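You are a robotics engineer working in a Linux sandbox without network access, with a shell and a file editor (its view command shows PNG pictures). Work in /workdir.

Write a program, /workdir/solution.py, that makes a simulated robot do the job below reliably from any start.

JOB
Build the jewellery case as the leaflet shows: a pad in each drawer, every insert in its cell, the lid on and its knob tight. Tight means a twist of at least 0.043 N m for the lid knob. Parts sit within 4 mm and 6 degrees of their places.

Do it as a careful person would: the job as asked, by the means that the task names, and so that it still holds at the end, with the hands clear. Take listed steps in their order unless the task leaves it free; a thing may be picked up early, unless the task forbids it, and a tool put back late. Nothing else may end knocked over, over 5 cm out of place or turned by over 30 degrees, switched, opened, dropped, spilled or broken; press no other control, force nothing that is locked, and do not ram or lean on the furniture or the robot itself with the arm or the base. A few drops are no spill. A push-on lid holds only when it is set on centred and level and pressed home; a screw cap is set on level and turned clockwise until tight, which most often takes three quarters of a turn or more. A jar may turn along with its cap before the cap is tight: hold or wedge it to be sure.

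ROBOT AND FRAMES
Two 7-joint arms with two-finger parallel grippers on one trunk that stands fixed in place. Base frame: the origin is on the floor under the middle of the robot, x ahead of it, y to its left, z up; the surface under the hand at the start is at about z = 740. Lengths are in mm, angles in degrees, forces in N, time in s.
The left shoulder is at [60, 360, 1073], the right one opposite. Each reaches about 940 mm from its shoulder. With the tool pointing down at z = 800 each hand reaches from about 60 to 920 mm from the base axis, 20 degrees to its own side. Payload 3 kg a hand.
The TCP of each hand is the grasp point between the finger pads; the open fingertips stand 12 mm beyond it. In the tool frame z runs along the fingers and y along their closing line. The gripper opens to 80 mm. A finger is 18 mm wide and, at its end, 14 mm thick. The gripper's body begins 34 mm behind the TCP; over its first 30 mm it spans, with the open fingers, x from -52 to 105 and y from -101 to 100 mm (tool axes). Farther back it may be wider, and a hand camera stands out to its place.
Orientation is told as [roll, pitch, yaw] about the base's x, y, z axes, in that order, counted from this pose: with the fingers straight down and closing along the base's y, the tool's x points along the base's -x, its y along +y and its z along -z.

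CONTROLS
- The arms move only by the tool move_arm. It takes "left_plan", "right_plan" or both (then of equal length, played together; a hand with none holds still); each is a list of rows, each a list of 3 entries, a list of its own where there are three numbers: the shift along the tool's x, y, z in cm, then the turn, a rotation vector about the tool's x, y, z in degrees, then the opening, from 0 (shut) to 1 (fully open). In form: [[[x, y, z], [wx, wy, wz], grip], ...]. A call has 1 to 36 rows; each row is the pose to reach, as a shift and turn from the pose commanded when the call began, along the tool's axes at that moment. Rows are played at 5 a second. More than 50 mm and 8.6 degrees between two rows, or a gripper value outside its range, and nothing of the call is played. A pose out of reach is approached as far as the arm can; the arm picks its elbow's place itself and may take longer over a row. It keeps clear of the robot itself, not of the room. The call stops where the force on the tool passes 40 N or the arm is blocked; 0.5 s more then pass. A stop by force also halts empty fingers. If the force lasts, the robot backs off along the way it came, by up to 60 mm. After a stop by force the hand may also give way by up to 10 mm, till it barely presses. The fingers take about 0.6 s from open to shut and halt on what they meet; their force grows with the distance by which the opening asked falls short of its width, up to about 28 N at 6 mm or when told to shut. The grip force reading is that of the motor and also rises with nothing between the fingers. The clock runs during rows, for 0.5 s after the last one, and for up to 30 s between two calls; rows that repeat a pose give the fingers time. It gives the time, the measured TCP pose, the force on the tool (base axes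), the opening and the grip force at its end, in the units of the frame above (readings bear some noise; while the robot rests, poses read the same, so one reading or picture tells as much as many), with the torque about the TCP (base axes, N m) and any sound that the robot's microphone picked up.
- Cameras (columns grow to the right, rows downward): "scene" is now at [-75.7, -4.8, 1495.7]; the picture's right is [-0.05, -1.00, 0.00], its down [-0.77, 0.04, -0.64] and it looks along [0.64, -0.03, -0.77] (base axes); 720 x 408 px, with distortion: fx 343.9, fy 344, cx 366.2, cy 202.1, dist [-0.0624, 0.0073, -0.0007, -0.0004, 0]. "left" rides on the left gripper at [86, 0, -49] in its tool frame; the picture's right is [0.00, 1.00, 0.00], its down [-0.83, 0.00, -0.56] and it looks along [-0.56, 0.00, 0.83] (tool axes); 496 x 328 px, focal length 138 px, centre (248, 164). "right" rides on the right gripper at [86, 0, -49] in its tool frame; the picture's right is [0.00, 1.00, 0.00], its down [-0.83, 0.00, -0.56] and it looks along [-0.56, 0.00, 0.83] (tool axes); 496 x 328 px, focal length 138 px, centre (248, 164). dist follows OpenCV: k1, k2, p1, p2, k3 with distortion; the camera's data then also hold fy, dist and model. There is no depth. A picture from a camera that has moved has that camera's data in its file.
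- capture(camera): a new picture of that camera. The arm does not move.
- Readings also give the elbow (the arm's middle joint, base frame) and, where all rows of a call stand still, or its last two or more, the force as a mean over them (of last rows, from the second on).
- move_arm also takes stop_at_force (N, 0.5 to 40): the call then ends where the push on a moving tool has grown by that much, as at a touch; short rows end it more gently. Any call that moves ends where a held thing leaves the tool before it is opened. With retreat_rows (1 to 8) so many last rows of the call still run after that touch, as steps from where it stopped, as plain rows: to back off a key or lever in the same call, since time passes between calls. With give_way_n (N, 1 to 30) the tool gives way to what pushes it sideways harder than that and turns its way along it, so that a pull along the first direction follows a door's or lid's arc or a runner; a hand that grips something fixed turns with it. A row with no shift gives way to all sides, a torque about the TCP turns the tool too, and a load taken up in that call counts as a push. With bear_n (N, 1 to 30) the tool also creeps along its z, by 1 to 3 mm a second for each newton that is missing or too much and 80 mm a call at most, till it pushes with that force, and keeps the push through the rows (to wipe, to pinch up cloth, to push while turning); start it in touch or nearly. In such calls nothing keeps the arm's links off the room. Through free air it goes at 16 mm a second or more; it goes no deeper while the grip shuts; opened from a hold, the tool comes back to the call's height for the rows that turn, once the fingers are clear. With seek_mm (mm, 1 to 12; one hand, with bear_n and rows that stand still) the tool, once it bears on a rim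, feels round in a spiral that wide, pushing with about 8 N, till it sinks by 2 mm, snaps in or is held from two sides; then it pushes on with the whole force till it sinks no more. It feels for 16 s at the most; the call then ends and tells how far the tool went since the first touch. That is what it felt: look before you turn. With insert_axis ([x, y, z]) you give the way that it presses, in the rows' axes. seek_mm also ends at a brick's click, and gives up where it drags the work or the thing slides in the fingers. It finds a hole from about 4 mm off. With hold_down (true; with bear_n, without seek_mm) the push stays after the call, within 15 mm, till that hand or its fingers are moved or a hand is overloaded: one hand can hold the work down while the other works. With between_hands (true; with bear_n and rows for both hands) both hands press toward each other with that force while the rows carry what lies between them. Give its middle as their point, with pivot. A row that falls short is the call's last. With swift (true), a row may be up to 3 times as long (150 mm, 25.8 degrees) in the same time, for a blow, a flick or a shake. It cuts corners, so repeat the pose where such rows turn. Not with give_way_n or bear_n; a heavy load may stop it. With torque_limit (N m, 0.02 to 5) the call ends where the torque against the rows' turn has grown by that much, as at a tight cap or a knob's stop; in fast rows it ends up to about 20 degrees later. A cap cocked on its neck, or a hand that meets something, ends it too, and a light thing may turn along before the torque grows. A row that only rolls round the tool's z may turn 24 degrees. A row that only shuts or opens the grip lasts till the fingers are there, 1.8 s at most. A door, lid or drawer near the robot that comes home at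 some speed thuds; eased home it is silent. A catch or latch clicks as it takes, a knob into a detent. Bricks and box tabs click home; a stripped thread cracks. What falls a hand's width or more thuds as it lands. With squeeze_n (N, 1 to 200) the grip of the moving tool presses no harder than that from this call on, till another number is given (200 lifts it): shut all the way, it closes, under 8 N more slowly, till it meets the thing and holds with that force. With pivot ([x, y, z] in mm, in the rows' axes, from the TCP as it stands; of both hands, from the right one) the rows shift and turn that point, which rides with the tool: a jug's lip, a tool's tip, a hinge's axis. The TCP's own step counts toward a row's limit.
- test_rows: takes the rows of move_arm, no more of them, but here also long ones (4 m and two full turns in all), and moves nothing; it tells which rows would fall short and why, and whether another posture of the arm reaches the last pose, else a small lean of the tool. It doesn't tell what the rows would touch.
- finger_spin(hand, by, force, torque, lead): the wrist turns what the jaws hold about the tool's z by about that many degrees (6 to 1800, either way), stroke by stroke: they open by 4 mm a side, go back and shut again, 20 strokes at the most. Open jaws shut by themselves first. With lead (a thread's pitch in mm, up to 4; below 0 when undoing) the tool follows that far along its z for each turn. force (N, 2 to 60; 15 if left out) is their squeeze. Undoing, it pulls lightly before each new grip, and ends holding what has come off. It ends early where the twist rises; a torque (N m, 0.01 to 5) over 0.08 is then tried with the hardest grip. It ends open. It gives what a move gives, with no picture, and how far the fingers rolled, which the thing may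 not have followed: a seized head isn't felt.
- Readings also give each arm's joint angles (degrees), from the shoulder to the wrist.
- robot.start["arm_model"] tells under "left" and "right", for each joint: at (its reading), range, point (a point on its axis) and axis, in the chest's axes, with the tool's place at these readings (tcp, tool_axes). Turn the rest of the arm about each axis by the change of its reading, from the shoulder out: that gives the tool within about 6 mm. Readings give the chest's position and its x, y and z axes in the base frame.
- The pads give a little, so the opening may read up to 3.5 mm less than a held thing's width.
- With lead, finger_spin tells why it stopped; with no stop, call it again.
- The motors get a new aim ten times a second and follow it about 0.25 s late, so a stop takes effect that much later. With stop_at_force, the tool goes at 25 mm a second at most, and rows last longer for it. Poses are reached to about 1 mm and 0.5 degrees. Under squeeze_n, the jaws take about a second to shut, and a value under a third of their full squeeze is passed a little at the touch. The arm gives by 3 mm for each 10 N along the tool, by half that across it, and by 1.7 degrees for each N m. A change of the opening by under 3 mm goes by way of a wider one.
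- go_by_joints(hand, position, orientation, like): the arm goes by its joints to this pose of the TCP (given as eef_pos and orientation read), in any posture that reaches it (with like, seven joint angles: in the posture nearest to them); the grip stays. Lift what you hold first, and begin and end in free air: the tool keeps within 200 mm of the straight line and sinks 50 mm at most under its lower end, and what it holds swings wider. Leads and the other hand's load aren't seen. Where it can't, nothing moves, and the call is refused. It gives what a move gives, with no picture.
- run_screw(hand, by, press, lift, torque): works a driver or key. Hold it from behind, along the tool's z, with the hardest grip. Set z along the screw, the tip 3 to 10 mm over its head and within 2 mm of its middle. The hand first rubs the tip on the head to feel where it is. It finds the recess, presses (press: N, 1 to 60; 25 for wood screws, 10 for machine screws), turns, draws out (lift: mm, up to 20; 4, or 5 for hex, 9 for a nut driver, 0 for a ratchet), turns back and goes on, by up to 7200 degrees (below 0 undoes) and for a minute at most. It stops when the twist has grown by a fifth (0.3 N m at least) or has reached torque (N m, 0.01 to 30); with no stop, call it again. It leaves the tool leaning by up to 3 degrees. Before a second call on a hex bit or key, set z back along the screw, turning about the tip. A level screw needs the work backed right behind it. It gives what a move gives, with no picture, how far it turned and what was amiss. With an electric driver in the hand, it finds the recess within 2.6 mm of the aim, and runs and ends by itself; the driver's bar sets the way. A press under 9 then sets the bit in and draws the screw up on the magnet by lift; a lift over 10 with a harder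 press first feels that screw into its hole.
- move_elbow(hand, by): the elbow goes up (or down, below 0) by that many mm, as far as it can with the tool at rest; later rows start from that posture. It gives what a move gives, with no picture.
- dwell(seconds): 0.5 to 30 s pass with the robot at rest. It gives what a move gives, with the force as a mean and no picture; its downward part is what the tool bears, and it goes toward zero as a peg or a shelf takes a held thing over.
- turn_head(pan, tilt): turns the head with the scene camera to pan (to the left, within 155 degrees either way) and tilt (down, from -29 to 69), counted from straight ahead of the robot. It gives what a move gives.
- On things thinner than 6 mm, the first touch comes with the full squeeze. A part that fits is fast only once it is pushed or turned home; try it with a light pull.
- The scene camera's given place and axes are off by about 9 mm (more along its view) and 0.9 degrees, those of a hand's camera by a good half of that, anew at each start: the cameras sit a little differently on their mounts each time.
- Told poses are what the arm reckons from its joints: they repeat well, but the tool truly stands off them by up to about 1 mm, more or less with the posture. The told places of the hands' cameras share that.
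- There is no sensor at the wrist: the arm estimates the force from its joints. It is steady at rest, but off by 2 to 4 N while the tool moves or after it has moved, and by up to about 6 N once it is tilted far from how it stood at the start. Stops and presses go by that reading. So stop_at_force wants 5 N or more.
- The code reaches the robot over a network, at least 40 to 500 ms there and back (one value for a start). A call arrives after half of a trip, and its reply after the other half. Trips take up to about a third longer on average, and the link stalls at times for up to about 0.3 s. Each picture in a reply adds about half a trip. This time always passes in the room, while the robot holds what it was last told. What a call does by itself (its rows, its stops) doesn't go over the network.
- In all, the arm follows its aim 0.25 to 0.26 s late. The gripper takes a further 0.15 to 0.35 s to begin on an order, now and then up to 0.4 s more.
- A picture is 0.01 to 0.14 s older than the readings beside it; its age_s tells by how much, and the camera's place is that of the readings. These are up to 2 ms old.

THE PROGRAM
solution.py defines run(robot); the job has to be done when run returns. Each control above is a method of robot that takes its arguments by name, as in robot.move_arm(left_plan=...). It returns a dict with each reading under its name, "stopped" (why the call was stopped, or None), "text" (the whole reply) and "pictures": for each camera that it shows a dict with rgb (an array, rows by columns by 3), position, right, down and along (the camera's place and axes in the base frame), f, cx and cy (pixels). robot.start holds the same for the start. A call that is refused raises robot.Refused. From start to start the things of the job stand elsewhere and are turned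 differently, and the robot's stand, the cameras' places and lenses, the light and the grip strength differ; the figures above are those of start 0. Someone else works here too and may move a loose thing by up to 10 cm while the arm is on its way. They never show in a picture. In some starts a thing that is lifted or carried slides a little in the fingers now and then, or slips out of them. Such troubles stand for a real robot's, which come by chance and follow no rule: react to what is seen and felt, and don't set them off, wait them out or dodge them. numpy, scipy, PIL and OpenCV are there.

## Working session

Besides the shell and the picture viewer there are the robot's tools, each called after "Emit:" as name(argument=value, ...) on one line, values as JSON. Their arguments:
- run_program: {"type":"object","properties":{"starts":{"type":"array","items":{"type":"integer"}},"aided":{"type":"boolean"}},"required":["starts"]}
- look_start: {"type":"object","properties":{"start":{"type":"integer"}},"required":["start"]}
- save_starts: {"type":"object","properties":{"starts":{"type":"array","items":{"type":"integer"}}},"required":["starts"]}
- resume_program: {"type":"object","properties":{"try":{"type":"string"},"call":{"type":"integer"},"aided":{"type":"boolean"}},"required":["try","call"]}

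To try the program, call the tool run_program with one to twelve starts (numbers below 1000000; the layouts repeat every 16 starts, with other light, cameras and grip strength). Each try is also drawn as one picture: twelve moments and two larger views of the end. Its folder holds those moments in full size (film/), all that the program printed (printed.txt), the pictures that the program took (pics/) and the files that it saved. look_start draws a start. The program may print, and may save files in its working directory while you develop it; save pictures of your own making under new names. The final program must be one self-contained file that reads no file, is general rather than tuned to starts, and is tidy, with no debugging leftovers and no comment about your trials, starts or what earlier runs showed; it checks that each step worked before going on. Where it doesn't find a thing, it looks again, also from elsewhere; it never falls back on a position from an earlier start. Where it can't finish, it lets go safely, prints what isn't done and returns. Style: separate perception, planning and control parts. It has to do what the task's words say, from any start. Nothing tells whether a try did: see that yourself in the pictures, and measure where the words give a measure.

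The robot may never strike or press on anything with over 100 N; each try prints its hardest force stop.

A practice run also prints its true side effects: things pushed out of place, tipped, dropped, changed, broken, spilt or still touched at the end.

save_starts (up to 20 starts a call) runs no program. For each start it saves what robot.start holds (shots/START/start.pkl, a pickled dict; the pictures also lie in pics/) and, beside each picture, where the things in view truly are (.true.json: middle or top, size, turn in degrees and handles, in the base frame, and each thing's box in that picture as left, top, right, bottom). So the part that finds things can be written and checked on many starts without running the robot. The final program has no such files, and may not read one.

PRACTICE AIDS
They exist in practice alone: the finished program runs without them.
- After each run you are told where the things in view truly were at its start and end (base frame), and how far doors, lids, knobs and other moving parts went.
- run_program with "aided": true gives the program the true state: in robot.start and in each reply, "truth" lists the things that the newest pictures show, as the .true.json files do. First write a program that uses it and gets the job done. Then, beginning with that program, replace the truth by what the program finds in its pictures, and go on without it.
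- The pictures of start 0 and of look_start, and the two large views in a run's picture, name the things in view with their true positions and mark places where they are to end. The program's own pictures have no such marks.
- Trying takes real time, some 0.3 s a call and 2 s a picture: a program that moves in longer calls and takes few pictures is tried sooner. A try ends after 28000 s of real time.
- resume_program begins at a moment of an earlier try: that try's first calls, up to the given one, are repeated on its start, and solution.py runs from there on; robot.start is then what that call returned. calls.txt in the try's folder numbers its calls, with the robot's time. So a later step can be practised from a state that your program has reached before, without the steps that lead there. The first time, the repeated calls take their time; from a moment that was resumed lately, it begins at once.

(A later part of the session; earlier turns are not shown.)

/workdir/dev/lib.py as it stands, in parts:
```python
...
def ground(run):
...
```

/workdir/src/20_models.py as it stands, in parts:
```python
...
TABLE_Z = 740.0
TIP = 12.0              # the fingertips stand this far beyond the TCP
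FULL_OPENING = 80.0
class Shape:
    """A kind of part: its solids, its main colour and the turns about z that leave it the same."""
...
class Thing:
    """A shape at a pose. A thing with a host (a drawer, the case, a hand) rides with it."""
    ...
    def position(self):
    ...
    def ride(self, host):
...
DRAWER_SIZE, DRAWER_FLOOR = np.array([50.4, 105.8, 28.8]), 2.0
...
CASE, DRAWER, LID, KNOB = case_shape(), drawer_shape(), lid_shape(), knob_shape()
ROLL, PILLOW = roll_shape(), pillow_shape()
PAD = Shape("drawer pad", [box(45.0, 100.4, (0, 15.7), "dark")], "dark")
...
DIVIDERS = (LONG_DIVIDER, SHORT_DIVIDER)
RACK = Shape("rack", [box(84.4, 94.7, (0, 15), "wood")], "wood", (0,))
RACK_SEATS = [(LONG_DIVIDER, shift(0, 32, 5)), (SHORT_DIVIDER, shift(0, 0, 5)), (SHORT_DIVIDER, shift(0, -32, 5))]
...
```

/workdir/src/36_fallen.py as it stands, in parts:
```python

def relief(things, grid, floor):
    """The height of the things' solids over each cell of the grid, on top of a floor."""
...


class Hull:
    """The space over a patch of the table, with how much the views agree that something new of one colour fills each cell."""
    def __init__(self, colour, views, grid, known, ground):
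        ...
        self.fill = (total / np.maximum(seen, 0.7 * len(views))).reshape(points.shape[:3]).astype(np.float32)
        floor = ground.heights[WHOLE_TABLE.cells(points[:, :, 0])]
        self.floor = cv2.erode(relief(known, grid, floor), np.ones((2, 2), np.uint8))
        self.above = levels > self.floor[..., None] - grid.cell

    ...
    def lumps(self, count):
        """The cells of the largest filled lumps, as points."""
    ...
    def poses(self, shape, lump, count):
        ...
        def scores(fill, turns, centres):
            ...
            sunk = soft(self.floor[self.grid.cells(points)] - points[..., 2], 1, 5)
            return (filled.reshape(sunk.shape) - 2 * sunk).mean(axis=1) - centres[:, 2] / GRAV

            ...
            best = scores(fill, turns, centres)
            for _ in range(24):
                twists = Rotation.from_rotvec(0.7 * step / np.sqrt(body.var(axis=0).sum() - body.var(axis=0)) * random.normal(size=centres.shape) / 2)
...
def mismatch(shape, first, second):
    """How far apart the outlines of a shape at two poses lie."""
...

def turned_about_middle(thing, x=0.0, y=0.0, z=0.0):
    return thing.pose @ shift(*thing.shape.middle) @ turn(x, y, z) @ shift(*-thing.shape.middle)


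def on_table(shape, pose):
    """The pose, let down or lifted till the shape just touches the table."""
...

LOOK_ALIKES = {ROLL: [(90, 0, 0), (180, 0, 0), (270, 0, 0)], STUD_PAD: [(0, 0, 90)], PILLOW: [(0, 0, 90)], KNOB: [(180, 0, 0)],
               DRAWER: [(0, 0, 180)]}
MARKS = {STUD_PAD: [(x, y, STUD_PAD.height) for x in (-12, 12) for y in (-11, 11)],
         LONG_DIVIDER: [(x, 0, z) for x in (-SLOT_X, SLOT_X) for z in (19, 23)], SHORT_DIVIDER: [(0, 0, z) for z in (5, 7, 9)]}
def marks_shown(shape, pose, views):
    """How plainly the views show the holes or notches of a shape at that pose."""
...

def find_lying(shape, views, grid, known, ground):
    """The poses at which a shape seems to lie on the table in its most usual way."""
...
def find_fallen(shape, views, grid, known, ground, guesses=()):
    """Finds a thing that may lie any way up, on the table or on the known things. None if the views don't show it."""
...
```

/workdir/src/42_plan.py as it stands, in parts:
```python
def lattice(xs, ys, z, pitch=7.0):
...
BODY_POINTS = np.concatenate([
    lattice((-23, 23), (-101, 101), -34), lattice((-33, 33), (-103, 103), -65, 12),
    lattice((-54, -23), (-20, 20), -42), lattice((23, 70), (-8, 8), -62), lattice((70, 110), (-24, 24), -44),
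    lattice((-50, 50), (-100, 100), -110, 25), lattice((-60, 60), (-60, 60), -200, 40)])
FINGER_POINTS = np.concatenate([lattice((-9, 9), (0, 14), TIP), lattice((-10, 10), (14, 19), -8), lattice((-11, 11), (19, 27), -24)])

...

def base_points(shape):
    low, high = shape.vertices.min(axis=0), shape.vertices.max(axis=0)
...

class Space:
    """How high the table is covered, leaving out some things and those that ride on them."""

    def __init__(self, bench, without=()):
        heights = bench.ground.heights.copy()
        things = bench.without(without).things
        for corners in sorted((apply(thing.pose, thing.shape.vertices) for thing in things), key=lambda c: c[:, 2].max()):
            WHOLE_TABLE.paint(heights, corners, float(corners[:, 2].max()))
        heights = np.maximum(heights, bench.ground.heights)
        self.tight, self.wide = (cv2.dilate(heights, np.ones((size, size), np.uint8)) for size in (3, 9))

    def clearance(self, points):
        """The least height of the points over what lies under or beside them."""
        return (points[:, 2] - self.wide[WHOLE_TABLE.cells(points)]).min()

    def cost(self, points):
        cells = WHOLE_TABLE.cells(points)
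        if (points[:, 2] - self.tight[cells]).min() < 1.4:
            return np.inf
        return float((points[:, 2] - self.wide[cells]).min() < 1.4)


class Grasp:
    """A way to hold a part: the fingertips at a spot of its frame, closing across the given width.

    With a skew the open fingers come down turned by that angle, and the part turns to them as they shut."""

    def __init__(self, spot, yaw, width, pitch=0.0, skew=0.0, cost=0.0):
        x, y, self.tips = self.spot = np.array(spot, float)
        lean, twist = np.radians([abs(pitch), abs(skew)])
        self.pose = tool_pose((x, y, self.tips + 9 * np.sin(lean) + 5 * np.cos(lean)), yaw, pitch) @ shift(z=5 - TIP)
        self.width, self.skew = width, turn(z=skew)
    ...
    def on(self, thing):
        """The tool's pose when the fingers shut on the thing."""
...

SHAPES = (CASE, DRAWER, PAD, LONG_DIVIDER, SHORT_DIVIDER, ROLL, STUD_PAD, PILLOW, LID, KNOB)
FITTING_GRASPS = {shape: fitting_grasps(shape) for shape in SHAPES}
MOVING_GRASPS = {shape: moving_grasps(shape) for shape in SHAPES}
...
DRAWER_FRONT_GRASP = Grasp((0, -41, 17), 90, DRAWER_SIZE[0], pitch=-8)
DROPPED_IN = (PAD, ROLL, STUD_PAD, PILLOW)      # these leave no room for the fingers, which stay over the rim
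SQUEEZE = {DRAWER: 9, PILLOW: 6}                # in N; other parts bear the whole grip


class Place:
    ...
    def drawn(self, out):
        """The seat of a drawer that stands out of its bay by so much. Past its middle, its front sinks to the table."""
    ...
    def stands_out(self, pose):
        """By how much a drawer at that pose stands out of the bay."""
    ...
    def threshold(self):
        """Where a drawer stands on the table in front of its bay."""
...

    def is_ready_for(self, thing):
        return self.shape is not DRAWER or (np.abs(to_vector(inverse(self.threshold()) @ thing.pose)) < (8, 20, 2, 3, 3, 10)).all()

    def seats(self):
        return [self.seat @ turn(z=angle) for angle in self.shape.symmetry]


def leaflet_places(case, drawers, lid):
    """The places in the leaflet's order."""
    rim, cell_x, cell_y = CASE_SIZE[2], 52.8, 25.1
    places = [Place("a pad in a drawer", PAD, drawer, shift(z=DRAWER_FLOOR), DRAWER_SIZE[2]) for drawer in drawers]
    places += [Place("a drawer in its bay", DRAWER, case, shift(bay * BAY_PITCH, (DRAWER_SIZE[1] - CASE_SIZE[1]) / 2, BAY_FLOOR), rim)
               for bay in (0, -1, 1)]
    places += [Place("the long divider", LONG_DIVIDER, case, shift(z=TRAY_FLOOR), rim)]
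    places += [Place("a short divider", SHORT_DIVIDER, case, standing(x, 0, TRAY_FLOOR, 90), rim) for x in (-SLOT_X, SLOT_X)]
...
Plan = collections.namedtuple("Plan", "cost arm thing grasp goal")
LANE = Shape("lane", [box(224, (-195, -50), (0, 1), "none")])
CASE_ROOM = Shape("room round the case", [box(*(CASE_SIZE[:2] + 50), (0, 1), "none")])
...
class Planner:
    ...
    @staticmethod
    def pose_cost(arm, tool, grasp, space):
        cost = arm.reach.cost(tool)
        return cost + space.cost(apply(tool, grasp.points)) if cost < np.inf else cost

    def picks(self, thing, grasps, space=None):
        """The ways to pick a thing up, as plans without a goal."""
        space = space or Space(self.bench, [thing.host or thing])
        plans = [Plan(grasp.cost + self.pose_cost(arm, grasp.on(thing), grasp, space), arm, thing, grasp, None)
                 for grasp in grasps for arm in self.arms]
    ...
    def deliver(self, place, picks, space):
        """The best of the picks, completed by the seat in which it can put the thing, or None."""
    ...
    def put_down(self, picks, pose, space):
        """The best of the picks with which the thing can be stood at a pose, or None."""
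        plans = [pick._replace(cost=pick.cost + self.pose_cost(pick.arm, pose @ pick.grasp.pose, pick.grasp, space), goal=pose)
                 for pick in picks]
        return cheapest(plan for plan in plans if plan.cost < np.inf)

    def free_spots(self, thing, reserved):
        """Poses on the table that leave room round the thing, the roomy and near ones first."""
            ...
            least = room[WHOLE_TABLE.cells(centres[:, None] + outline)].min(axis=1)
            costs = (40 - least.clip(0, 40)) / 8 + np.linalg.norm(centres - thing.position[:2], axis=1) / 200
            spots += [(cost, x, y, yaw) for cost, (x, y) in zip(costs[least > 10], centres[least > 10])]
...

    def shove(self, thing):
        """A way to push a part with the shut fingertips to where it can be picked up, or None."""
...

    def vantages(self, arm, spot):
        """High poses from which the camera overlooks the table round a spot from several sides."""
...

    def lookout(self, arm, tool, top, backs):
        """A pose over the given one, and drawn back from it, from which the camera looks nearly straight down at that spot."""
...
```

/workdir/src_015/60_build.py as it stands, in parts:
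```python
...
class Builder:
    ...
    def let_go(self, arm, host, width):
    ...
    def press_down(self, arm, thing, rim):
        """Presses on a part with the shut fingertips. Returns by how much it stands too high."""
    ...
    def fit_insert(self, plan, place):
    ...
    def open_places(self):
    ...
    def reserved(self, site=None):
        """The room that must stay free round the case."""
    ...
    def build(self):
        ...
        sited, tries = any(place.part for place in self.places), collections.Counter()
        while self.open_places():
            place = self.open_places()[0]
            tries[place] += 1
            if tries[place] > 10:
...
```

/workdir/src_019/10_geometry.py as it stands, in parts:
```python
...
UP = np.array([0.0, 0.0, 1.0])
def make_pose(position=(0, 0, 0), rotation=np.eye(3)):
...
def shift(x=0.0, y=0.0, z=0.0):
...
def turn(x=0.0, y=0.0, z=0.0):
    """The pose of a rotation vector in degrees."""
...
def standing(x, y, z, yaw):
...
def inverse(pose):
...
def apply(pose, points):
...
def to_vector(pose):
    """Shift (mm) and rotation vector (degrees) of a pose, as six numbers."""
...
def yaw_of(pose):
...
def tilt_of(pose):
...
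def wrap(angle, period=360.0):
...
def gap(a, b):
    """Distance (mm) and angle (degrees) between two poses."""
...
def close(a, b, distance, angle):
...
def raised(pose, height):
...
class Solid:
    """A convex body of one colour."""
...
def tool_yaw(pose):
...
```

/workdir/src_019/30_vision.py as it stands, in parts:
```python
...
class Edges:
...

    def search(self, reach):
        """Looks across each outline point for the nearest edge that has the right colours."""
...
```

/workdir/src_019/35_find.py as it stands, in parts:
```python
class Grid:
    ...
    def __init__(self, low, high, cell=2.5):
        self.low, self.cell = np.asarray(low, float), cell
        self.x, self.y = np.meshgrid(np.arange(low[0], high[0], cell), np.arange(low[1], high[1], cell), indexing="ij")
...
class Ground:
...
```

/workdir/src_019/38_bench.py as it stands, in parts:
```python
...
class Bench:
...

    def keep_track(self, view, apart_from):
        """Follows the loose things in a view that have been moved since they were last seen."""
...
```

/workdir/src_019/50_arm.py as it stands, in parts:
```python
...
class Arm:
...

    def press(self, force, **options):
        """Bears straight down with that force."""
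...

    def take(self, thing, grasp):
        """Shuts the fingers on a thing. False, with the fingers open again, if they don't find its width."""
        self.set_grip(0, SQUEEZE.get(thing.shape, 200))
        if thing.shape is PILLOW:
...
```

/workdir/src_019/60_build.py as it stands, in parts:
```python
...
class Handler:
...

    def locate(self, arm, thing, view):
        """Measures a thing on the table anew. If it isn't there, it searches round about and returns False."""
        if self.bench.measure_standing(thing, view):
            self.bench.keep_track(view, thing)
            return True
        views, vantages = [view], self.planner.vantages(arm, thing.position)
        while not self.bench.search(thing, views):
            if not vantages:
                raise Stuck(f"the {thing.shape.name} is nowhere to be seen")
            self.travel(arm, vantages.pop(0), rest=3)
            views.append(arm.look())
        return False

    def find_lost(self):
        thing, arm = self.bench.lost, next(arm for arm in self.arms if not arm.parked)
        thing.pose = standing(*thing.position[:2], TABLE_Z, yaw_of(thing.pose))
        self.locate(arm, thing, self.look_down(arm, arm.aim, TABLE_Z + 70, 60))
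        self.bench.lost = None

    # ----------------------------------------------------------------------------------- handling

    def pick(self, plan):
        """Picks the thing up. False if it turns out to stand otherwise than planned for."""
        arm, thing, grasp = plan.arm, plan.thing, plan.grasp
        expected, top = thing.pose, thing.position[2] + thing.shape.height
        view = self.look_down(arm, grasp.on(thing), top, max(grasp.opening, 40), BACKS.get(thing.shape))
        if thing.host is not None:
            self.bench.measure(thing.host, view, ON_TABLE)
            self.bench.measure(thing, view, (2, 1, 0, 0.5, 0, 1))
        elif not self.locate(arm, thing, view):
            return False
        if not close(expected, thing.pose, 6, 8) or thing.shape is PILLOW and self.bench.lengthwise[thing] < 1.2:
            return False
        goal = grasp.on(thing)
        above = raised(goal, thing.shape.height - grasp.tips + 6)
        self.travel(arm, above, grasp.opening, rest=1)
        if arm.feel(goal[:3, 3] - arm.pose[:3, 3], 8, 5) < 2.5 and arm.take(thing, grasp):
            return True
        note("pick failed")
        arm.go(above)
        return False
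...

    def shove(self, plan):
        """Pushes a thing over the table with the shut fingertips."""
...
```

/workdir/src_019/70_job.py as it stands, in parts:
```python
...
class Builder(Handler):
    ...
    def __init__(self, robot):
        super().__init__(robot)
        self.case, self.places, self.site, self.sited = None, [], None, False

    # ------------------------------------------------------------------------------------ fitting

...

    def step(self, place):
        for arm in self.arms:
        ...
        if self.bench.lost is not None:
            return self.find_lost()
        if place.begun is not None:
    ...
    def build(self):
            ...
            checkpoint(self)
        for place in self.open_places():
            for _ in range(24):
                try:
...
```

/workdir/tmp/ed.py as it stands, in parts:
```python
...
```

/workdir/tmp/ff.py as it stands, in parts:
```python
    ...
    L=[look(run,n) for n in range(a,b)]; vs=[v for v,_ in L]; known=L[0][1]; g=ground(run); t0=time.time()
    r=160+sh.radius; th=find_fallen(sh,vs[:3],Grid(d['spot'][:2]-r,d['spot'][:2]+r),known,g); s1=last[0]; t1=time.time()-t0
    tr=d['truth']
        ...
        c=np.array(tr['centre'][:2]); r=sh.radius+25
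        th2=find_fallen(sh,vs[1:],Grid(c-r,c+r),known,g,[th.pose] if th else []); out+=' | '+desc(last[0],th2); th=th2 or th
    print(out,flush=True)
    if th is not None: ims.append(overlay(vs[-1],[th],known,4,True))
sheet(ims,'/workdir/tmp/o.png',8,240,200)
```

```bash
cd /workdir && python - <<'E'
exec(open('/workdir/tmp/ed.py').read())
L='/workdir/src/36_fallen.py'
sub(L,'centres[:, 2] / GRAV','centres[:, 2] / 150')
cut(L,'def on_table(','LOOK_ALIKES','''def resting(shape, pose, level=TABLE_Z):
    """The pose, let down or lifted till the shape just touches that level."""
    return raised(pose, level - apply(pose, shape.vertices)[:, 2].min())


def levelled(shape, pose):
    """The nearest pose at which one of a shape's axes is plumb."""
    axis = np.abs(pose[2, :3]).argmax()
    plumb = pose[:3, axis] * np.sign(pose[2, axis])
    centre = shift(*apply(pose, shape.middle))
    return centre @ make_pose(rotation=Rotation.align_vectors([UP], [plumb])[0].as_matrix()) @ inverse(centre) @ pose


def stands_on_table(thing):
    return tilt_of(thing.pose) < 5 and abs(thing.centre[2] - thing.shape.height / 2 - TABLE_Z) < 3


def lies_flat(thing):
    """Whether a thing is a divider that lies on its face on the table."""
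    return thing.shape in DIVIDERS and apply(thing.pose, thing.shape.vertices)[:, 2].max() < TABLE_Z + 5


''')
sub(L,'''def turned_about_middle(thing, x=0.0, y=0.0, z=0.0):
    return thing.pose @ shift(*thing.shape.middle) @ turn(x, y, z) @ shift(*-thing.shape.middle)''','''def about_middle(shape, x=0.0, y=0.0, z=0.0):
    return shift(*shape.middle) @ turn(x, y, z) @ shift(*-shape.middle)''')
cut(L,'def find_lying(',None,'''class Search:
    """Looks over a patch of the table for a thing that may lie any way up, on the table or on the known things."""

    def __init__(self, shape, views, grid, known, ground):
        self.shape, self.views, self.grid, self.known, self.ground = shape, views, grid, known, ground
        self.hull = Hull(shape.colour, views, grid, known, ground)

    def usual_poses(self):
        """Where the shape seems to stand on the table or, if it is a divider, to lie flat."""
        shape, rest = self.shape, np.eye(4)
        if shape in DIVIDERS:
            rest = resting(shape, about_middle(shape, 90), 0)
            shape = Shape("flat divider", [Solid(apply(rest, shape.vertices), shape.colour)], shape.colour)
        allowed = self.ground.room_at(np.dstack([self.grid.x, self.grid.y])) > 5
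        return [thing.pose @ rest for thing in find([shape], self.views, self.grid, allowed, self.known)]

    def fit(self, pose, lying):
        """Fits the shape to the edges, freely or on the level. Returns the evidence for it, its support and the thing."""
        thing = Thing(self.shape, pose)
        chosen, freedom = best_views(thing, self.views, 3), np.array((6, 6, 0, 0, 0, 12) if lying else (6, 6, 6, 12, 12, 12), float)
        if not chosen:
            return -np.inf, 0.0, thing
        share = fit_pose(thing, chosen, freedom, self.known, (4, 2.5, 1.5), inverse(pose) @ shift(*thing.centre))
        weights = np.concatenate([Edges(view, thing, self.known).search(2).robust_weights(1.2) for view in chosen])
        sunk = max(0.0, TABLE_Z - 1 - apply(thing.pose, self.shape.vertices)[:, 2].min())
        return (weights - 0.25).sum() * (1 + 0.25 * lying) / (1 + sunk / 5), share, thing

    def fits(self, pose):
        """The free fit from a pose, and the fits on each of the levels that lie close under it."""
        level_pose = levelled(self.shape, pose)
        inner = apply(level_pose, self.shape.middle + np.array(list(itertools.product(np.linspace(-0.35, 0.35, 7), repeat=3))) * self.shape.size)
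        under, bottom = self.hull.floor[self.grid.cells(inner)], apply(level_pose, self.shape.vertices)[:, 2].min()
        levels = [level for level in {np.quantile(under, 0.5, method="lower"), under.max()} if abs(level - bottom) < 14]
        return [self.fit(pose, False)] + [self.fit(resting(self.shape, level_pose, level), True) for level in levels]

    def result(self, guesses=()):
        """The pose that the views bear out best, or None."""
        shape, trials = self.shape, [self.fit(pose, True) for pose in self.usual_poses()]
        if shape is not CASE:
            guesses = [*guesses, *(pose for lump in self.hull.lumps(3) for pose in self.hull.poses(shape, lump, 3))]
            trials += [trial for pose in guesses for trial in self.fits(pose)]
        for _, _, thing in sorted(trials, key=lambda trial: -trial[0])[:2]:
            for angles in [(0, 0, 0)] + LOOK_ALIKES.get(shape, []):
                trials += self.fits(thing.pose @ about_middle(shape, *angles))
        evidence, share, thing = max(trials, key=lambda trial: trial[0], default=(0, 0, None))
        note("fallen", evidence, share, thing and (thing.centre, tilt_of(thing.pose)))
        return self.right_way_up(thing) if evidence > 3 and share > 0.3 else None

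    def right_way_up(self, thing):
        """Chooses among the poses that have the same outline."""
        shape, pose = self.shape, thing.pose
        if shape is KNOB:
            return pose @ turn(z=np.degrees(np.arctan2(-pose[2, 0], pose[2, 1])))
        poses = [pose, pose @ about_middle(shape, 180)]
        if shape in MARKS:
            return max(poses, key=lambda pose: marks_shown(shape, pose, best_views(thing, self.views, 3)))
        return min(poses, key=tilt_of) if shape in (PAD, PILLOW) else pose
''')
cut(B,'    def search(self','    def keep_track','''    def patch_round(self, thing, spot, radius):
        """The part of the table that a thing can cover if its middle is within the radius of a spot."""
        radius += thing.shape.radius
        return Grid(np.maximum(spot[:2] - radius, WHOLE_TABLE.low), np.minimum(spot[:2] + radius, WHOLE_TABLE.high))

    def stand_at(self, thing, pose, views):
        """Notes that a thing stands on the table, facing about as before unless the views tell otherwise."""
        turned = abs(wrap(yaw_of(pose) - yaw_of(thing.pose))) > 90
        thing.host, thing.pose = None, standing(*pose[:2, 3], TABLE_Z, yaw_of(pose) + 180 * turned)
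        self.lengthwise[thing] = 0
        if thing.shape is DRAWER:
            face_drawer(thing, views)

    def search(self, thing, views):
        """Looks for a thing that isn't where it was. True if it is found standing on the table."""
        grid = self.patch_round(thing, thing.position, 160)
        allowed = self.ground.room_at(np.dstack([grid.x, grid.y])) > 5
        found = find([thing.shape], views, grid, allowed, self.without([thing]).things, 0.15)
        note("search", thing, [t.position for t in found])
        if found:
            self.stand_at(thing, found[0].pose, views)
        return bool(found)

    def search_fallen(self, thing, views, spot, radius):
        """Looks round a spot for a thing that may lie any way up. True if it is found."""
        guesses = [thing.pose] + [rack.pose @ seat for rack in self.all(RACK) for shape, seat in RACK_SEATS if shape is thing.shape
                                  and not any(other.host is rack and close(other.seat, seat, 8, 360) for other in self.things)]
        pose = Search(thing.shape, views, self.patch_round(thing, spot, radius), self.without([thing]).things, self.ground).result(guesses)
        if pose is not None and stands_on_table(Thing(thing.shape, pose)):
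            self.stand_at(thing, pose, views)
        elif pose is not None:
            thing.pose = pose
        return pose is not None

''')
sub(F,'self.low, self.cell = np.asarray(low, float), cell','self.low, self.high, self.cell = np.asarray(low, float), np.asarray(high, float), cell')
sub('tmp/ff.py','th=find_fallen(sh,vs[:3],Grid(d[\'spot\'][:2]-r,d[\'spot\'][:2]+r),known,g)','th=ff(sh,vs[:3],Grid(d[\'spot\'][:2]-r,d[\'spot\'][:2]+r),known,g)')
sub('tmp/ff.py','th2=find_fallen(','th2=ff(')
sub('tmp/ff.py','ims=[]','''ims=[]
def ff(sh,vs,grid,known,g,gs=()):
    p=Search(sh,vs,grid,known,g).result(gs); return None if p is None else Thing(sh,p)''')
E
sed -i "s#sheet(ims,'/workdir/tmp/o.png'#sheet(ims,'/workdir/tmp/'+os.environ.get('O','o')+'.png'#" tmp/ff.py
(python tmp/ff.py '019_start[12][1-8]' > tmp/a.txt 2>&1 &  O=o2 python tmp/ff.py '019_start[23][09]' > tmp/b.txt 2>&1; wait); cat tmp/a.txt tmp/b.txt
```

```text
16:53 ring roll true (0, 8.0) | ev 66 sup 1.00 err [-1, -1, 0] tilt 0 4s | ev 88 sup 1.00 err [0, 0, 0] tilt 0
16:60 ring roll true (0, 47.0) | ev 28 sup 0.69 err [1, -2, 4] tilt 95 5s | ev 28 sup 0.71 err [1, -2, 0] tilt 180
16:68 ring roll true (0, 8.0) | ev 47 sup 0.98 err [0, 0, -1] tilt 90 3s | ev 80 sup 1.00 err [0, -1, 0] tilt 0
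16:75 stud pad true (180, 8.0) | ev 103 sup 0.97 err [0, -1, 0] tilt 180 2s | ev 90 sup 1.00 err [0, -1, 0] tilt 180
16:85 watch pillow true (0, 13.0) | ev 43 sup 0.93 err [2, 0, 0] tilt 0 5s | ev 66 sup 0.82 err [2, 0, 0] tilt 0
16:95 lid true None | ev 486 sup 1.00 err [688, -345, 751] tilt 0 5s
16:101 knob true None | ev 27 sup 0.95 err [650, -359, 751] tilt 0 3s
18:23 stud pad true (0, 8.0) | ev 71 sup 0.97 err [0, 0, 0] tilt 0 3s | ev 130 sup 0.99 err [0, 0, 0] tilt 0
18:42 long divider true (90, 1.0) | ev 146 sup 0.98 err [0, -1, 0] tilt 90 4s | ev 187 sup 0.96 err [1, -1, 0] tilt 90
18:49 short divider true (90, 1.0) | ev 105 sup 0.99 err [0, -1, 0] tilt 90 5s | ev 160 sup 0.98 err [1, 0, 0] tilt 90
18:56 short divider true (88, 3.0) | ev 58 sup 0.78 err [1, -1, -2] tilt 90 5s | ev 75 sup 0.80 err [1, 0, -2] tilt 90
18:63 ring roll true (0, 47.0) | ev 29 sup 0.95 err [-1, 1, 6] tilt 16 3s | ev 42 sup 0.71 err [0, 0, -1] tilt 90
18:70 ring roll true (0, 8.0) | ev 40 sup 1.00 err [0, 0, 0] tilt 0 3s | ev 69 sup 1.00 err [0, 0, -1] tilt 4
18:78 ring roll true (0, 47.0) | ev 71 sup 1.00 err [28, -60, 0] tilt 180 4s | ev 93 sup 0.98 err [26, -60, 0] tilt 180
18:86 stud pad true (0, 8.0) | None -0 0.14 2s | None 0 0.00
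21:12 ring roll true (0, 8.0) | ev 63 sup 1.00 err [1, 0, 0] tilt 0 2s | ev 95 sup 0.99 err [0, 0, 0] tilt 0
21:53 ring roll true (0, 8.0) | ev 58 sup 1.00 err [0, 0, 0] tilt 0 4s | ev 58 sup 1.00 err [0, 0, 0] tilt 5
21:59 ring roll true (0, 8.0) | ev 51 sup 1.00 err [0, -1, 0] tilt 180 3s | ev 77 sup 1.00 err [1, 0, 0] tilt 0
22:50 ring roll true (90, 8.0) | ev 57 sup 1.00 err [0, 1, -1] tilt 90 4s | ev 46 sup 0.75 err [-1, 2, -1] tilt 90
22:58 ring roll true (0, 8.0) | ev 48 sup 1.00 err [0, 0, 0] tilt 0 4s | ev 48 sup 0.91 err [-1, 0, 0] tilt 0
22:68 ring roll true (64, 16.0) | ev 24 sup 0.89 err [2, -1, -8] tilt 0 4s | ev 41 sup 0.85 err [0, 0, -3] tilt 71
22:75 stud pad true None | ev 92 sup 1.00 err [578, -29, 748] tilt 0 2s
22:80 stud pad true (0, 8.0) | ev 82 sup 0.98 err [-1, -1, 0] tilt 0 3s | ev 84 sup 0.98 err [0, 0, 0] tilt 0
22:87 watch pillow true (90, 23.0) | None 2 0.15 3s | None -9 0.16
22:97 watch pillow true (90, 23.0) | ev 16 sup 0.65 err [-84, -33, 0] tilt 74 3s | ev 5 sup 0.32 err [-83, -32, 2] tilt 84
22:104 lid true None | ev 365 sup 0.92 err [537, -67, 794] tilt 23 6s
25:12 watch pillow true (0, 42.0) | ev 49 sup 0.92 err [0, 0, 0] tilt 0 4s | ev 97 sup 0.95 err [0, 0, 0] tilt 0
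25:41 stud pad true (0, 8.0) | ev 68 sup 1.00 err [0, -1, 0] tilt 0 2s | ev 126 sup 1.00 err [0, 0, 0] tilt 0
25:54 long divider true (91, 15.0) | ev 102 sup 0.99 err [-1, 0, 4] tilt 85 3s | ev 155 sup 0.73 err [0, 1, 0] tilt 89
25:61 short divider true (5, 19.0) | ev 4 sup 0.75 err [5, -3, -3] tilt 90 4s | ev 6 sup 0.65 err [8, -15, 5] tilt 175
25:68 short divider true (90, 1.0) | ev 119 sup 0.97 err [-1, 1, 0] tilt 90 5s | ev 154 sup 0.98 err [-1, 1, 0] tilt 90
25:75 ring roll true (0, 8.0) | ev 48 sup 1.00 err [-1, -1, 0] tilt 0 2s | ev 83 sup 1.00 err [-1, -1, 0] tilt 0
25:82 ring roll true (0, 47.0) | ev 22 sup 0.69 err [1, -3, 13] tilt 37 4s | ev 39 sup 0.48 err [1, -1, 0] tilt 2
25:88 ring roll true (0, 8.0) | ev 46 sup 1.00 err [0, -1, 0] tilt 0 2s | ev 47 sup 0.72 err [1, -2, 0] tilt 180
26:12 ring roll true (0, 8.0) | ev 51 sup 1.00 err [0, 0, 0] tilt 180 2s | ev 72 sup 1.00 err [0, 1, 0] tilt 0
29:12 ring roll true (0, 8.0) | ev 33 sup 1.00 err [-1, -1, 0] tilt 0 3s | ev 65 sup 1.00 err [0, -1, 0] tilt 0
29:44 long divider true (90, 1.0) | ev 198 sup 0.99 err [0, 1, 0] tilt 90 3s | ev 209 sup 0.98 err [0, 0, 0] tilt 90
29:51 short divider true (90, 1.0) | ev 107 sup 0.99 err [0, 1, 0] tilt 90 5s | ev 96 sup 0.98 err [0, -1, 0] tilt 90
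29:58 short divider true (90, 1.0) | ev 100 sup 0.99 err [0, 0, 0] tilt 90 6s | ev 134 sup 0.76 err [0, -1, 0] tilt 90
29:65 ring roll true (0, 8.0) | ev 31 sup 1.00 err [42, -52, 0] tilt 0 4s | ev 62 sup 1.00 err [41, -52, 1] tilt 4
29:72 ring roll true (0, 8.0) | ev 34 sup 1.00 err [37, -116, 0] tilt 0 4s | ev 73 sup 1.00 err [0, -1, 0] tilt 0
30:14 stud pad true None | ev 82 sup 1.00 err [531, -265, 748] tilt 0 2s
30:62 ring roll true (0, 8.0) | ev 44 sup 1.00 err [0, 2, 0] tilt 0 4s | ev 65 sup 1.00 err [0, 1, 0] tilt 0
30:70 ring roll true (90, 8.0) | ev 52 sup 1.00 err [0, 2, -1] tilt 90 3s | ev 52 sup 0.85 err [1, 1, -1] tilt 90
30:77 stud pad true (63, 24.0) | ev 87 sup 1.00 err [-6, -176, -16] tilt 0 4s | ev 78 sup 1.00 err [-7, -176, -16] tilt 0
```

```bash
cd /workdir && python - <<'E'
exec(open('/workdir/tmp/ed.py').read())
L='/workdir/src/36_fallen.py'
cut(L,'def stands_on_table','def lies_flat','''def stands_on_table(thing):
    upright = standing(*thing.centre[:2], TABLE_Z, yaw_of(thing.pose))
    return tilt_of(thing.pose) < 20 and mismatch(thing.shape, thing.pose, upright) < 2.8


''')
sub(L,'''        return (weights - 0.25).sum() * (1 + 0.25 * lying) / (1 + sunk / 5), share, thing''',
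'''        likelihood = (1 + 0.25 * lying) * (1 + 0.12 * (self.shape is ROLL) * thing.pose[2, 2]) / (1 + sunk / 5)
        return (weights - 0.25).sum() * likelihood, share, thing''')

# ---------------------------------------------------------------- planning
cut(P,'FINGER_POINTS = ','def base_points','''FINGER_POINTS = np.concatenate([lattice((-9, 9), (0, 14), TIP, 4), lattice((-10, 10), (14, 19), -8), lattice((-11, 11), (19, 27), -24)])
PAD_POINTS = np.array(list(itertools.product((-7, -3, 3, 7), [0], TIP - np.array([1, 4, 8, 13]))))


def hand_points(opening):
    """Points on the underside of the gripper, in the tool frame."""
    finger = FINGER_POINTS + (0, opening / 2, 0)
    return np.concatenate([BODY_POINTS, finger, finger * (1, -1, 1)])


''')
cut(P,'class Space:','class Grasp:','''class Space:
    """How high the table is covered, leaving out some things and those that ride on them.

    Round a given spot it is told finely, with the hollows of the things; else things count as solid blocks."""

    def __init__(self, bench, without=(), spot=None):
        self.grid = WHOLE_TABLE if spot is None else Grid(spot[:2] - 300, spot[:2] + 300, 1.25)
        things = bench.without(without).things
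        bodies = [apply(thing.pose, body.vertices) for thing in things for body in ([thing.shape] if spot is None else thing.shape.solids)]
        heights = relief(bodies, self.grid, bench.ground)
        self.tight, self.wide = (cv2.dilate(heights, np.ones((size, size), np.uint8)) for size in (3, 9))

    def clearance(self, points):
        """The least height of the points over what lies under or beside them."""
        return (points[:, 2] - self.wide[self.grid.cells(points)]).min()

    def cost(self, points, least=1.4):
        cells = self.grid.cells(points)
        if (points[:, 2] - self.tight[cells]).min() < least:
            return np.inf
        return float((points[:, 2] - self.wide[cells]).min() < least)


''')
cut(L,'def relief(','class Hull','''def relief(bodies, grid, ground):
    """The height of the ground, and of the convex bodies on it, over each cell of the grid."""
    heights = np.zeros(grid.x.shape, np.float32)
    for corners in sorted(bodies, key=lambda corners: corners[:, 2].max()):
        grid.paint(heights, corners, float(corners[:, 2].max()))
    return np.maximum(heights, ground.heights if grid is WHOLE_TABLE else ground.heights[WHOLE_TABLE.cells(np.dstack([grid.x, grid.y]))])


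''')
cut(L,'        floor = ground.heights[WHOLE','        self.above','''        bodies = [apply(thing.pose, solid.vertices) for thing in known for solid in thing.shape.solids]
        self.floor = cv2.erode(relief(bodies, grid, ground), np.ones((2, 2), np.uint8))
''')
sub(P,'''    With a skew the open fingers come down turned by that angle, and the part turns to them as they shut."""

    def __init__(self, spot, yaw, width, pitch=0.0, skew=0.0, cost=0.0):''','''    With a skew the open fingers come down turned by that angle, and the part turns to them as they shut.
    For a part that isn't upright, the spot and the angles are told in another frame on it."""

    def __init__(self, spot, yaw, width, pitch=0.0, skew=0.0, cost=0.0, frame=np.eye(4)):''')
sub(P,'self.pose = tool_pose((x, y, self.tips + 9','self.pose = frame @ tool_pose((x, y, self.tips + 9')
sub(P,'''SHAPES = (CASE, DRAWER''','''def level_frame(thing, across):
    """The frame at a thing's middle, told in the thing's own, whose y is that direction and whose x is level."""
    ahead = np.cross(across, UP) / np.linalg.norm(np.cross(across, UP))
    return inverse(thing.pose) @ make_pose(thing.centre, np.c_[ahead, across, np.cross(ahead, across)])


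def loose_grasps(thing):
    """The grasps for a thing that may lie any way up: across each of its narrow axes that is about level."""
    shape, grasps = thing.shape, []
    if shape is LID:
        return MOVING_GRASPS[LID]
    outline = np.concatenate([base_points(shape), base_points(shape) + shape.height * UP])
    for axis, sign in itertools.product(range(3), (-1, 1)):
        if shape.size[axis] > 62 or abs(thing.pose[2, axis]) > 0.55:
            continue
        frame = level_frame(thing, sign * thing.pose[:3, axis])
        length, _, height = np.ptp(apply(inverse(frame), shape.vertices), axis=0)
        xs = np.array((0, -0.2, 0.2, -0.38, 0.38) if length > 30 else (0,)) * length
        for x, tips, pitch in itertools.product(xs, np.arange(-height / 2, height / 2, max(1.2, height / 12)), PITCHES):
            grasp = Grasp((x, 0, tips), 0, shape.size[axis], pitch, frame=frame)
            hold = (np.abs(apply(grasp.pose, PAD_POINTS) - shape.middle) < shape.size / 2).all(axis=1).mean()
            ahead, _, deep = apply(inverse(grasp.pose), outline).T
            if hold >= 0.25 and not ((deep < -30) & (ahead > -58)).any():
                grasp.cost = abs(pitch) / 60 + abs(x) / 40 + 2 * (1 - hold)
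                grasps.append(grasp)
    return grasps


def turns_to_go(shape, pose):
    """How many quarter turns it takes to get a shape upright from a level pose."""
    if shape in DIVIDERS:
        return 0 if pose[2, 2] > 0.7 else 1 if abs(pose[2, 1]) > 0.7 else np.inf
    return 0 if shape in (PAD, PILLOW) and pose[2, 2] < -0.7 else round(tilt_of(pose) / 90)


def landing(shape, grasp):
    """The best way to let a shape go over the table: its cost, the pose then, and the pose in which it comes to rest.

    Where the hand can't lean far enough, the shape is set on an edge from which it tips the rest of the way."""
    best = (np.inf, None, None)
    for angles in ((0, 0), (90, 0), (-90, 0), (0, 90), (0, -90), (180, 0)):
        rest = resting(shape, turn(*angles) @ shift(*-shape.middle))
        cost = 4 * turns_to_go(shape, rest) + (rest[2, :3] @ shape.middle + rest[2, 3] - TABLE_Z) / 25
        axis = np.cross((rest @ grasp.pose)[:3, 2], -UP)
        lean, axis = 180 - tilt_of(rest @ grasp.pose), axis / (np.linalg.norm(axis) + 1e-9)
        for left in np.arange(0, min(lean, 56) + 1, 4) if cost < best[0] else ():
            pose = resting(shape, turn(*axis * left) @ rest)
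            foot = np.abs((turn(*axis * (1.25 * left + 2)) @ rest)[2, :3]) / shape.size
            if foot.argmax() != np.abs(rest[2, :3]).argmax():
                break
            if lean - left < 62 and apply(pose @ grasp.pose, grasp.points)[:, 2].min() > TABLE_Z + least_clearance(shape):
                best = min(best, (cost + left / 25, pose, rest), key=lambda option: option[0])
                break
    return best


def least_clearance(shape):
    """How near the fingertips may come to the table. A flat divider is pinched with them all but on it."""
    return -0.5 if shape in DIVIDERS else 1.4


SHAPES = (CASE, DRAWER''')
sub(P,'DROPPED_IN = ','PITCHES = (-38, -25, -12, 0, 15, 30, 42, 50, 60)\nDROPPED_IN = ')
sub(P,'''    def is_ready_for(self, thing):
        return self.shape is not DRAWER or (np.abs(to_vector(inverse(self.threshold()) @ thing.pose)) < (8, 20, 2, 3, 3, 10)).all()
''','''    def is_ready_for(self, thing):
        return self.shape is not DRAWER or (np.abs(to_vector(shift(y=-6) @ inverse(self.threshold()) @ thing.pose)) < (8, 26, 2, 3, 3, 12)).all()

    def seat_of(self, thing):
        """The seat in or just over which a fallen part lies, or None."""
        pose = inverse(self.host.pose) @ thing.pose
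        if self.shape is DRAWER:
            out = self.stands_out(thing.pose)
            return self.drawn(out) if out < DRAWER_SIZE[1] - 14 and close(pose, self.drawn(out), 8, 8) else None
        seat = min(self.seats(), key=lambda seat: gap(seat, pose)[1])
        offset = np.abs(apply(pose, self.shape.middle) - apply(seat, self.shape.middle))
        fits = (offset < (5, 8.1, 6) if self.shape is ROLL else offset < (5, 5, 16)).all()
        return seat if self.shape in DROPPED_IN and fits and (self.shape is ROLL or mismatch(self.shape, seat, pose) < 22) else None
''')
sub(P,'''        return cost + space.cost(apply(tool, grasp.points)) if cost < np.inf else cost''','''        return cost + space.cost(apply(tool, grasp.points), least) if cost < np.inf else cost''')
sub(P,'def pose_cost(arm, tool, grasp, space):','def pose_cost(arm, tool, grasp, space, least=1.4):')
sub(P,'''plans = [Plan(grasp.cost + self.pose_cost(arm, grasp.on(thing), grasp, space), arm, thing, grasp, None)''','''plans = [Plan(grasp.cost + self.pose_cost(arm, grasp.on(thing), grasp, space, least_clearance(thing.shape)), arm, thing, grasp, None)''')
sub(P,'''        plans = [pick._replace(cost=pick.cost + self.pose_cost(pick.arm, pose @ pick.grasp.pose, pick.grasp, space), goal=pose)
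                 for pick in picks]
''','''        costs = [self.pose_cost(pick.arm, pose @ pick.grasp.pose, pick.grasp, space, least_clearance(pick.thing.shape)) for pick in picks]
        plans = [pick._replace(cost=pick.cost + cost, goal=pose) for pick, cost in zip(picks, costs)]
''')
sub(P,'def free_spots(self, thing, reserved):','def free_spots(self, thing, reserved, wanted=40):')
sub(P,'costs = (40 - least.clip(0, 40)) / 8','costs = (wanted - least.clip(0, wanted)) / 8')
sub(P,'''    def shove(self, thing):''','''    def turn_over(self, thing, reserved):
        """A way to lay a fallen thing on a free spot, as nearly upright as one grasp can get it, and its pose at rest."""
        fine, space, options = Space(self.bench, [thing], thing.centre), Space(self.bench, [thing]), []
        for pick in self.picks(thing, loose_grasps(thing), fine):
            tool = pick.grasp.on(thing)
            if all(self.pose_cost(pick.arm, tool @ shift(z=-back), pick.grasp, fine) < np.inf for back in (12, 25, RUN_IN)):
                cost, pose, rest = landing(thing.shape, pick.grasp)
                options += [(pick.cost + cost, pick, pose, rest)] * (pose is not None)
        spots = self.free_spots(thing, reserved, 90) if options else []
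        for cost, pick, pose, rest in sorted(options, key=lambda option: option[0])[:20]:
            for _, x, y, yaw in spots[:1500]:
                plan = self.put_down([pick._replace(cost=0)], standing(x, y, 0, yaw) @ pose, space)
                if plan and plan.cost < 0.3 and max(arm.reach.stretch(tool_pose((x, y, TABLE_Z), 0)) for arm in self.arms) < 760:
                    note("turn over", thing, cost, pick.arm.name, pick.grasp.spot, 180 - tilt_of(pick.grasp.on(thing)), 180 - tilt_of(pose @ pick.grasp.pose), tilt_of(thing.pose), tilt_of(pose), tilt_of(rest))
                    return plan, standing(x, y, 0, yaw) @ rest
        return None, None

    def hand_over(self, divider, place):
        """For a divider that lies flat: one hand's plan to pinch its end and hold it out aslant, and the other's to take it to its place."""
        fine, space, options = Space(self.bench, [divider], divider.centre), Space(self.bench, [divider, place.host]), []
        for end in (-1, 1):
            frame = level_frame(divider, np.cross(divider.pose[:3, 0] * end, UP))
            pinch = Grasp((6 - divider.shape.size[0] / 2, 0, -1.2), 0, divider.shape.height, frame=frame)
            grasp = Grasp((-end * max(0.0, 79 - divider.shape.size[0] / 2), 0, 12.5), 90 - 90 * end, 2.4)
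            for give, yaw, lean in itertools.product(self.picks(divider, [pinch], fine), (-90, 90), (-45, 45)):
                taker, meeting = next(arm for arm in self.arms if arm is not give.arm), standing(*MEETING, yaw) @ turn(x=lean)
                giving, taking = meeting @ pinch.pose, meeting @ grasp.pose
                if giving[2, 2] < 0 < give.arm.reach.side * (giving - taking)[1, 3]:
                    cost = give.cost + give.arm.reach.cost(giving) + taker.reach.cost(taking)
                    take = self.deliver(place, [Plan(cost, taker, divider, grasp, None)], space)
                    options += [(give._replace(goal=meeting), take)] * (take is not None)
        return min(options, key=lambda pair: pair[1].cost, default=None)

    def shove(self, thing):''')
sub(P,'LANE = Shape(','MEETING, RUN_IN = (540, 0, 880), 50     # where the hands meet, and how far the tool comes along its axis to a fallen thing\nLANE = Shape(')
cut(P,'    def vantages(','    def lookout(','''    def vantages(self, arm, spot, height, top):
        """Poses from which the camera, that high over a spot, sees it from above and from three sides; the hand stays over the top."""
        space, points, poses = Space(self.bench, [arm.tool]), hand_points(FULL_OPENING), []
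        middle = arm.reach.wrist_middle + arm.reach.bearing(make_pose(spot))
        sense = np.copysign(1, arm.reach.wrist_turn(arm.aim))
        for turned, slant in ((115, 0.55), (0, 0.15), (0, 0.55), (-115, 0.55)):
            for extra, share in itertools.product((0, -25, 25, -50, 50), (1, 0.6)):
                pose = tool_pose((*spot[:2], max(spot[2] + height - 49, top + 35)), middle + sense * turned + extra)
                pose = pose @ shift(x=share * slant * height - 86)
                lift = max(0.0, 25 - space.clearance(apply(pose, points)))
                if lift < 70 and arm.reach.cost(raised(pose, lift)) < np.inf:
                    poses.append(raised(pose, lift))
                    break
        return poses

''')

# ---------------------------------------------------------------- control
sub(A,'''    def take(self, thing, grasp):
        """Shuts the fingers on a thing. False, with the fingers open again, if they don't find its width."""
        self.set_grip(0, SQUEEZE.get(thing.shape, 200))''','''    def take(self, thing, grasp):
        """Shuts the fingers on a thing. False, with the fingers open again, if they don't find its width."""
        self.set_grip(0, PINCH if thing.shape in DIVIDERS and grasp.width > 10 else SQUEEZE.get(thing.shape, 200))''')
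sub(P,"# in N; other parts bear the whole grip\n","# in N; other parts bear the whole grip\nPINCH = 7                                       # in N, for a divider that is held from edge to edge\n")
cut(C,'    def locate(','    # ----------------------------------------------------------------------------------- handling','''    def locate(self, arm, thing, view):
        """Measures a thing on the table anew. If it isn't there, it searches round about and returns False."""
        if self.bench.measure_standing(thing, view):
            self.bench.keep_track(view, thing)
            return True
        views, vantages = [view], self.planner.vantages(arm, thing.position, 250, TABLE_Z + 130)
        while not self.bench.search(thing, views):
            if not vantages:
                self.bench.lost = thing
                raise Setback(f"the {thing.shape.name} no longer stands where it did")
            self.travel(arm, vantages.pop(0), rest=3)
            views.append(arm.look())
        return False

    def look_round(self, spot, height, top):
        """Views of a spot from several sides, by the arm that can get most of them."""
        arm, poses = max(((arm, self.planner.vantages(arm, spot, height, top)) for arm in self.arms),
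                         key=lambda pair: len(pair[1]) - pair[0].parked / 2)
        views = []
        for pose in poses:
            self.travel(arm, pose, 60, rest=3)
            views.append(arm.look())
        return views

    def find_lost(self):
        """Finds the lost thing, however it lies: first from high up, in wider and wider circles, then from close by."""
        bench, thing = self.bench, self.bench.lost
        thing.ride(None)
        last = np.r_[thing.centre[:2], TABLE_Z]
        for arm in self.arms:
            if not arm.parked:
                arm.go(raised(arm.aim, np.clip(TABLE_Z + 170 - arm.aim[2, 3], 0, 60)))
        for spot in [last] + [last + apply(turn(z=angle), (reach, 0, 0)) for reach in (200, 420) for angle in range(0, 360, 60)]:
            views = self.look_round(spot, 250, TABLE_Z + 130) if bench.ground.room_at(spot) > 0 or spot is last else []
            if views and bench.search_fallen(thing, views, spot, 160):
                top = apply(thing.pose, thing.shape.vertices)[:, 2].max()
                views = self.look_round(thing.centre, 90 + thing.shape.radius, top) + views
                if bench.search_fallen(thing, views[:5], thing.centre, 30):
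                    return
        raise Stuck(f"the {thing.shape.name} is nowhere to be seen")

''')
sub(C,'''    def shove(self, plan):''','''    def pick_fallen(self, plan):
        """Picks up a thing that isn't upright, coming along the tool's axis. False if the fingers don't find it."""
        arm, thing, grasp = plan.arm, plan.thing, plan.grasp
        goal = grasp.on(thing)
        self.travel(arm, goal @ shift(z=-RUN_IN), grasp.opening)
        arm.arrive(goal @ shift(z=-RUN_IN + 10), -10 * goal[:3, 2], PAD_POINTS, 2)
        way = (goal[:3, 3] - arm.pose[:3, 3]) @ goal[:3, 2] * goal[:3, 2]
        if lies_flat(thing):
            short = arm.feel(way - 4 * UP, 6, 2.5) - 4
            arm.hover()
        else:
            short = arm.feel(way, 8, 5)
        if short < 3 and arm.take(thing, grasp):
            arm.go(arm.aim @ shift(z=-12), step=6)
            return True
        note("pick failed", short)
        arm.go(arm.aim @ shift(z=-RUN_IN))
        return False

    def turn_over(self, thing, reserved):
        """Lays a fallen thing on a free spot, upright or a quarter turn nearer to it."""
        plan, rest = self.planner.turn_over(thing, reserved)
        if plan is None:
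            raise Stuck(f"the fallen {thing.shape.name} can't be taken hold of")
        if self.pick_fallen(plan):
            arm = plan.arm
            self.travel(arm, raised(plan.goal @ inverse(thing.seat), 12))
            arm.feel(-13 * UP)
            arm.let_go(None, rest, 12)
            arm.go(arm.aim @ shift(z=-RUN_IN), step=15)

    def hand_over(self, give, take):
        """Passes a flat divider from the hand that pinches it to the one that holds it upright. False if it isn't passed."""
        giver, taker, divider = give.arm, take.arm, give.thing
        if not self.pick_fallen(give):
            return False
        self.travel(giver, give.goal @ inverse(divider.seat), rest=3)
        taker.parked = False
        aside = make_pose((0, 130 * taker.reach.side, 0)) @ take.grasp.on(divider) @ shift(z=-RUN_IN)
        self.move(taker, aside, 24)
        taker.go(take.grasp.on(divider) @ shift(z=-30), step=20, rest=3)
        giver.go(giver.aim)
        self.bench.measure(divider, taker.look(), (4, 1.5, 0.5, 0.5, 0.5, 4), about=give.grasp.pose @ inverse(make_pose(rotation=give.grasp.pose[:3, :3])))
        goal = take.grasp.on(divider)
        taker.arrive(goal @ shift(z=-22), -8 * goal[:3, 2], PAD_POINTS, 3)
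        passed = taker.feel(22 * goal[:3, 2], 8, 5) < 3 and taker.take(divider, take.grasp)
        if passed:
            giver.load = None
            giver.set_grip(give.grasp.opening)
        leaver = giver if passed else taker
        leaver.go(leaver.aim @ shift(z=-25), make_pose((0, 130 * leaver.reach.side, 0)) @ leaver.aim @ shift(z=-RUN_IN), step=20)
        return passed

    def shove(self, plan):''')
sub(A,'''    def press(self, force''','''    def hover(self):
        """After a touch from above, lifts the fingertips just clear."""
        self.play([self.aim] * 4)
        note("touch", self.pose[:3, 3], self.force)
        touch = self.pose[2, 3] + 0.3 * self.force[2]
        self.play([raised(self.aim, touch + 0.4 - self.pose[2, 3])] * 3)
        note("hover", self.pose[:3, 3], self.force)

    def press(self, force''')
sub(J,'''    def step(self, place):''','''    def recover(self):
        """Finds the lost thing. Unless it stands on the table or lies where it belongs, takes one step toward that."""
        bench, thing = self.bench, self.bench.lost
        self.find_lost()
        places = [place for place in self.open_places() if place.shape is thing.shape]
        seats = [(place, place.seat_of(thing)) for place in places if place.seat_of(thing) is not None]
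        racked = [(rack, seat) for rack in bench.all(RACK) for shape, seat in RACK_SEATS
                  if shape is thing.shape and tilt_of(thing.pose) < 12 and mismatch(shape, rack.pose @ seat, thing.pose) < 8]
        bench.lost = None
        if seats and thing not in self.pressed:
            place, thing.seat = seats[0]
            thing.host = place.host
            self.settle(place, thing)
        elif racked:
            thing.ride(racked[0][0])
        elif not stands_on_table(thing):
            bench.lost = thing
            passing = self.planner.hand_over(thing, places[0]) if lies_flat(thing) else None
            if passing is None:
                self.pressed.discard(thing)
                self.turn_over(thing, self.reserved())
            elif self.hand_over(*passing):
                bench.lost = None
                if self.fit_insert(passing[1], places[0]):
                    places[0].part = thing

    def settle(self, place, thing):
        """Goes on with a part that has fallen into its place."""
        if thing.shape is DRAWER:
            place.begun = thing
            return
        self.pressed.add(thing)
        arm = min(self.arms, key=lambda arm: arm.reach.cost(tool_pose(thing.centre, tool_yaw(arm.aim))) + 2 * arm.parked)
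        clear = place.host.position[2] + place.rim + thing.shape.height + 6
        self.travel(arm, tool_pose((*thing.centre[:2], clear + TIP), tool_yaw(arm.aim)), 0)
        if self.press_down(arm, place, thing, clear):
            place.part = thing

    def step(self, place):''')
sub(J,'            return self.find_lost()','            return self.recover()')
sub(J,'        self.case, self.places, self.site, self.sited = None, [], None, False\n','        self.case, self.places, self.site, self.sited = None, [], None, False\n        self.pressed = set()      # fallen parts that have been pressed on where they lay\n')
sub(J,'for _ in range(24):','for _ in range(30):')
sub(J,'''        for place in self.open_places():
            for _ in range(30):''','''        while self.open_places():
            place = self.open_places()[0]
            for _ in range(30):''')
E
grep -n "def set_down" -A12 src/60_build.py
```

```text
167:    def set_down(self, arm, reserved):
168-        """Stands the held thing on a free spot near by."""
169-        plan = self.planner.set_down(Plan(0, arm, arm.load, arm.grasp, None), reserved)
170-        if plan is None:
171-            raise Stuck(f"there is no room to set the {arm.load.shape.name} down")
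172-        self.stand(plan)
173-
174-    def pick_fallen(self, plan):
175-        """Picks up a thing that isn't upright, coming along the tool's axis. False if the fingers don't find it."""
176-        arm, thing, grasp = plan.arm, plan.thing, plan.grasp
177-        goal = grasp.on(thing)
178-        self.travel(arm, goal @ shift(z=-RUN_IN), grasp.opening)
179-        arm.arrive(goal @ shift(z=-RUN_IN + 10), -10 * goal[:3, 2], PAD_POINTS, 2)
```

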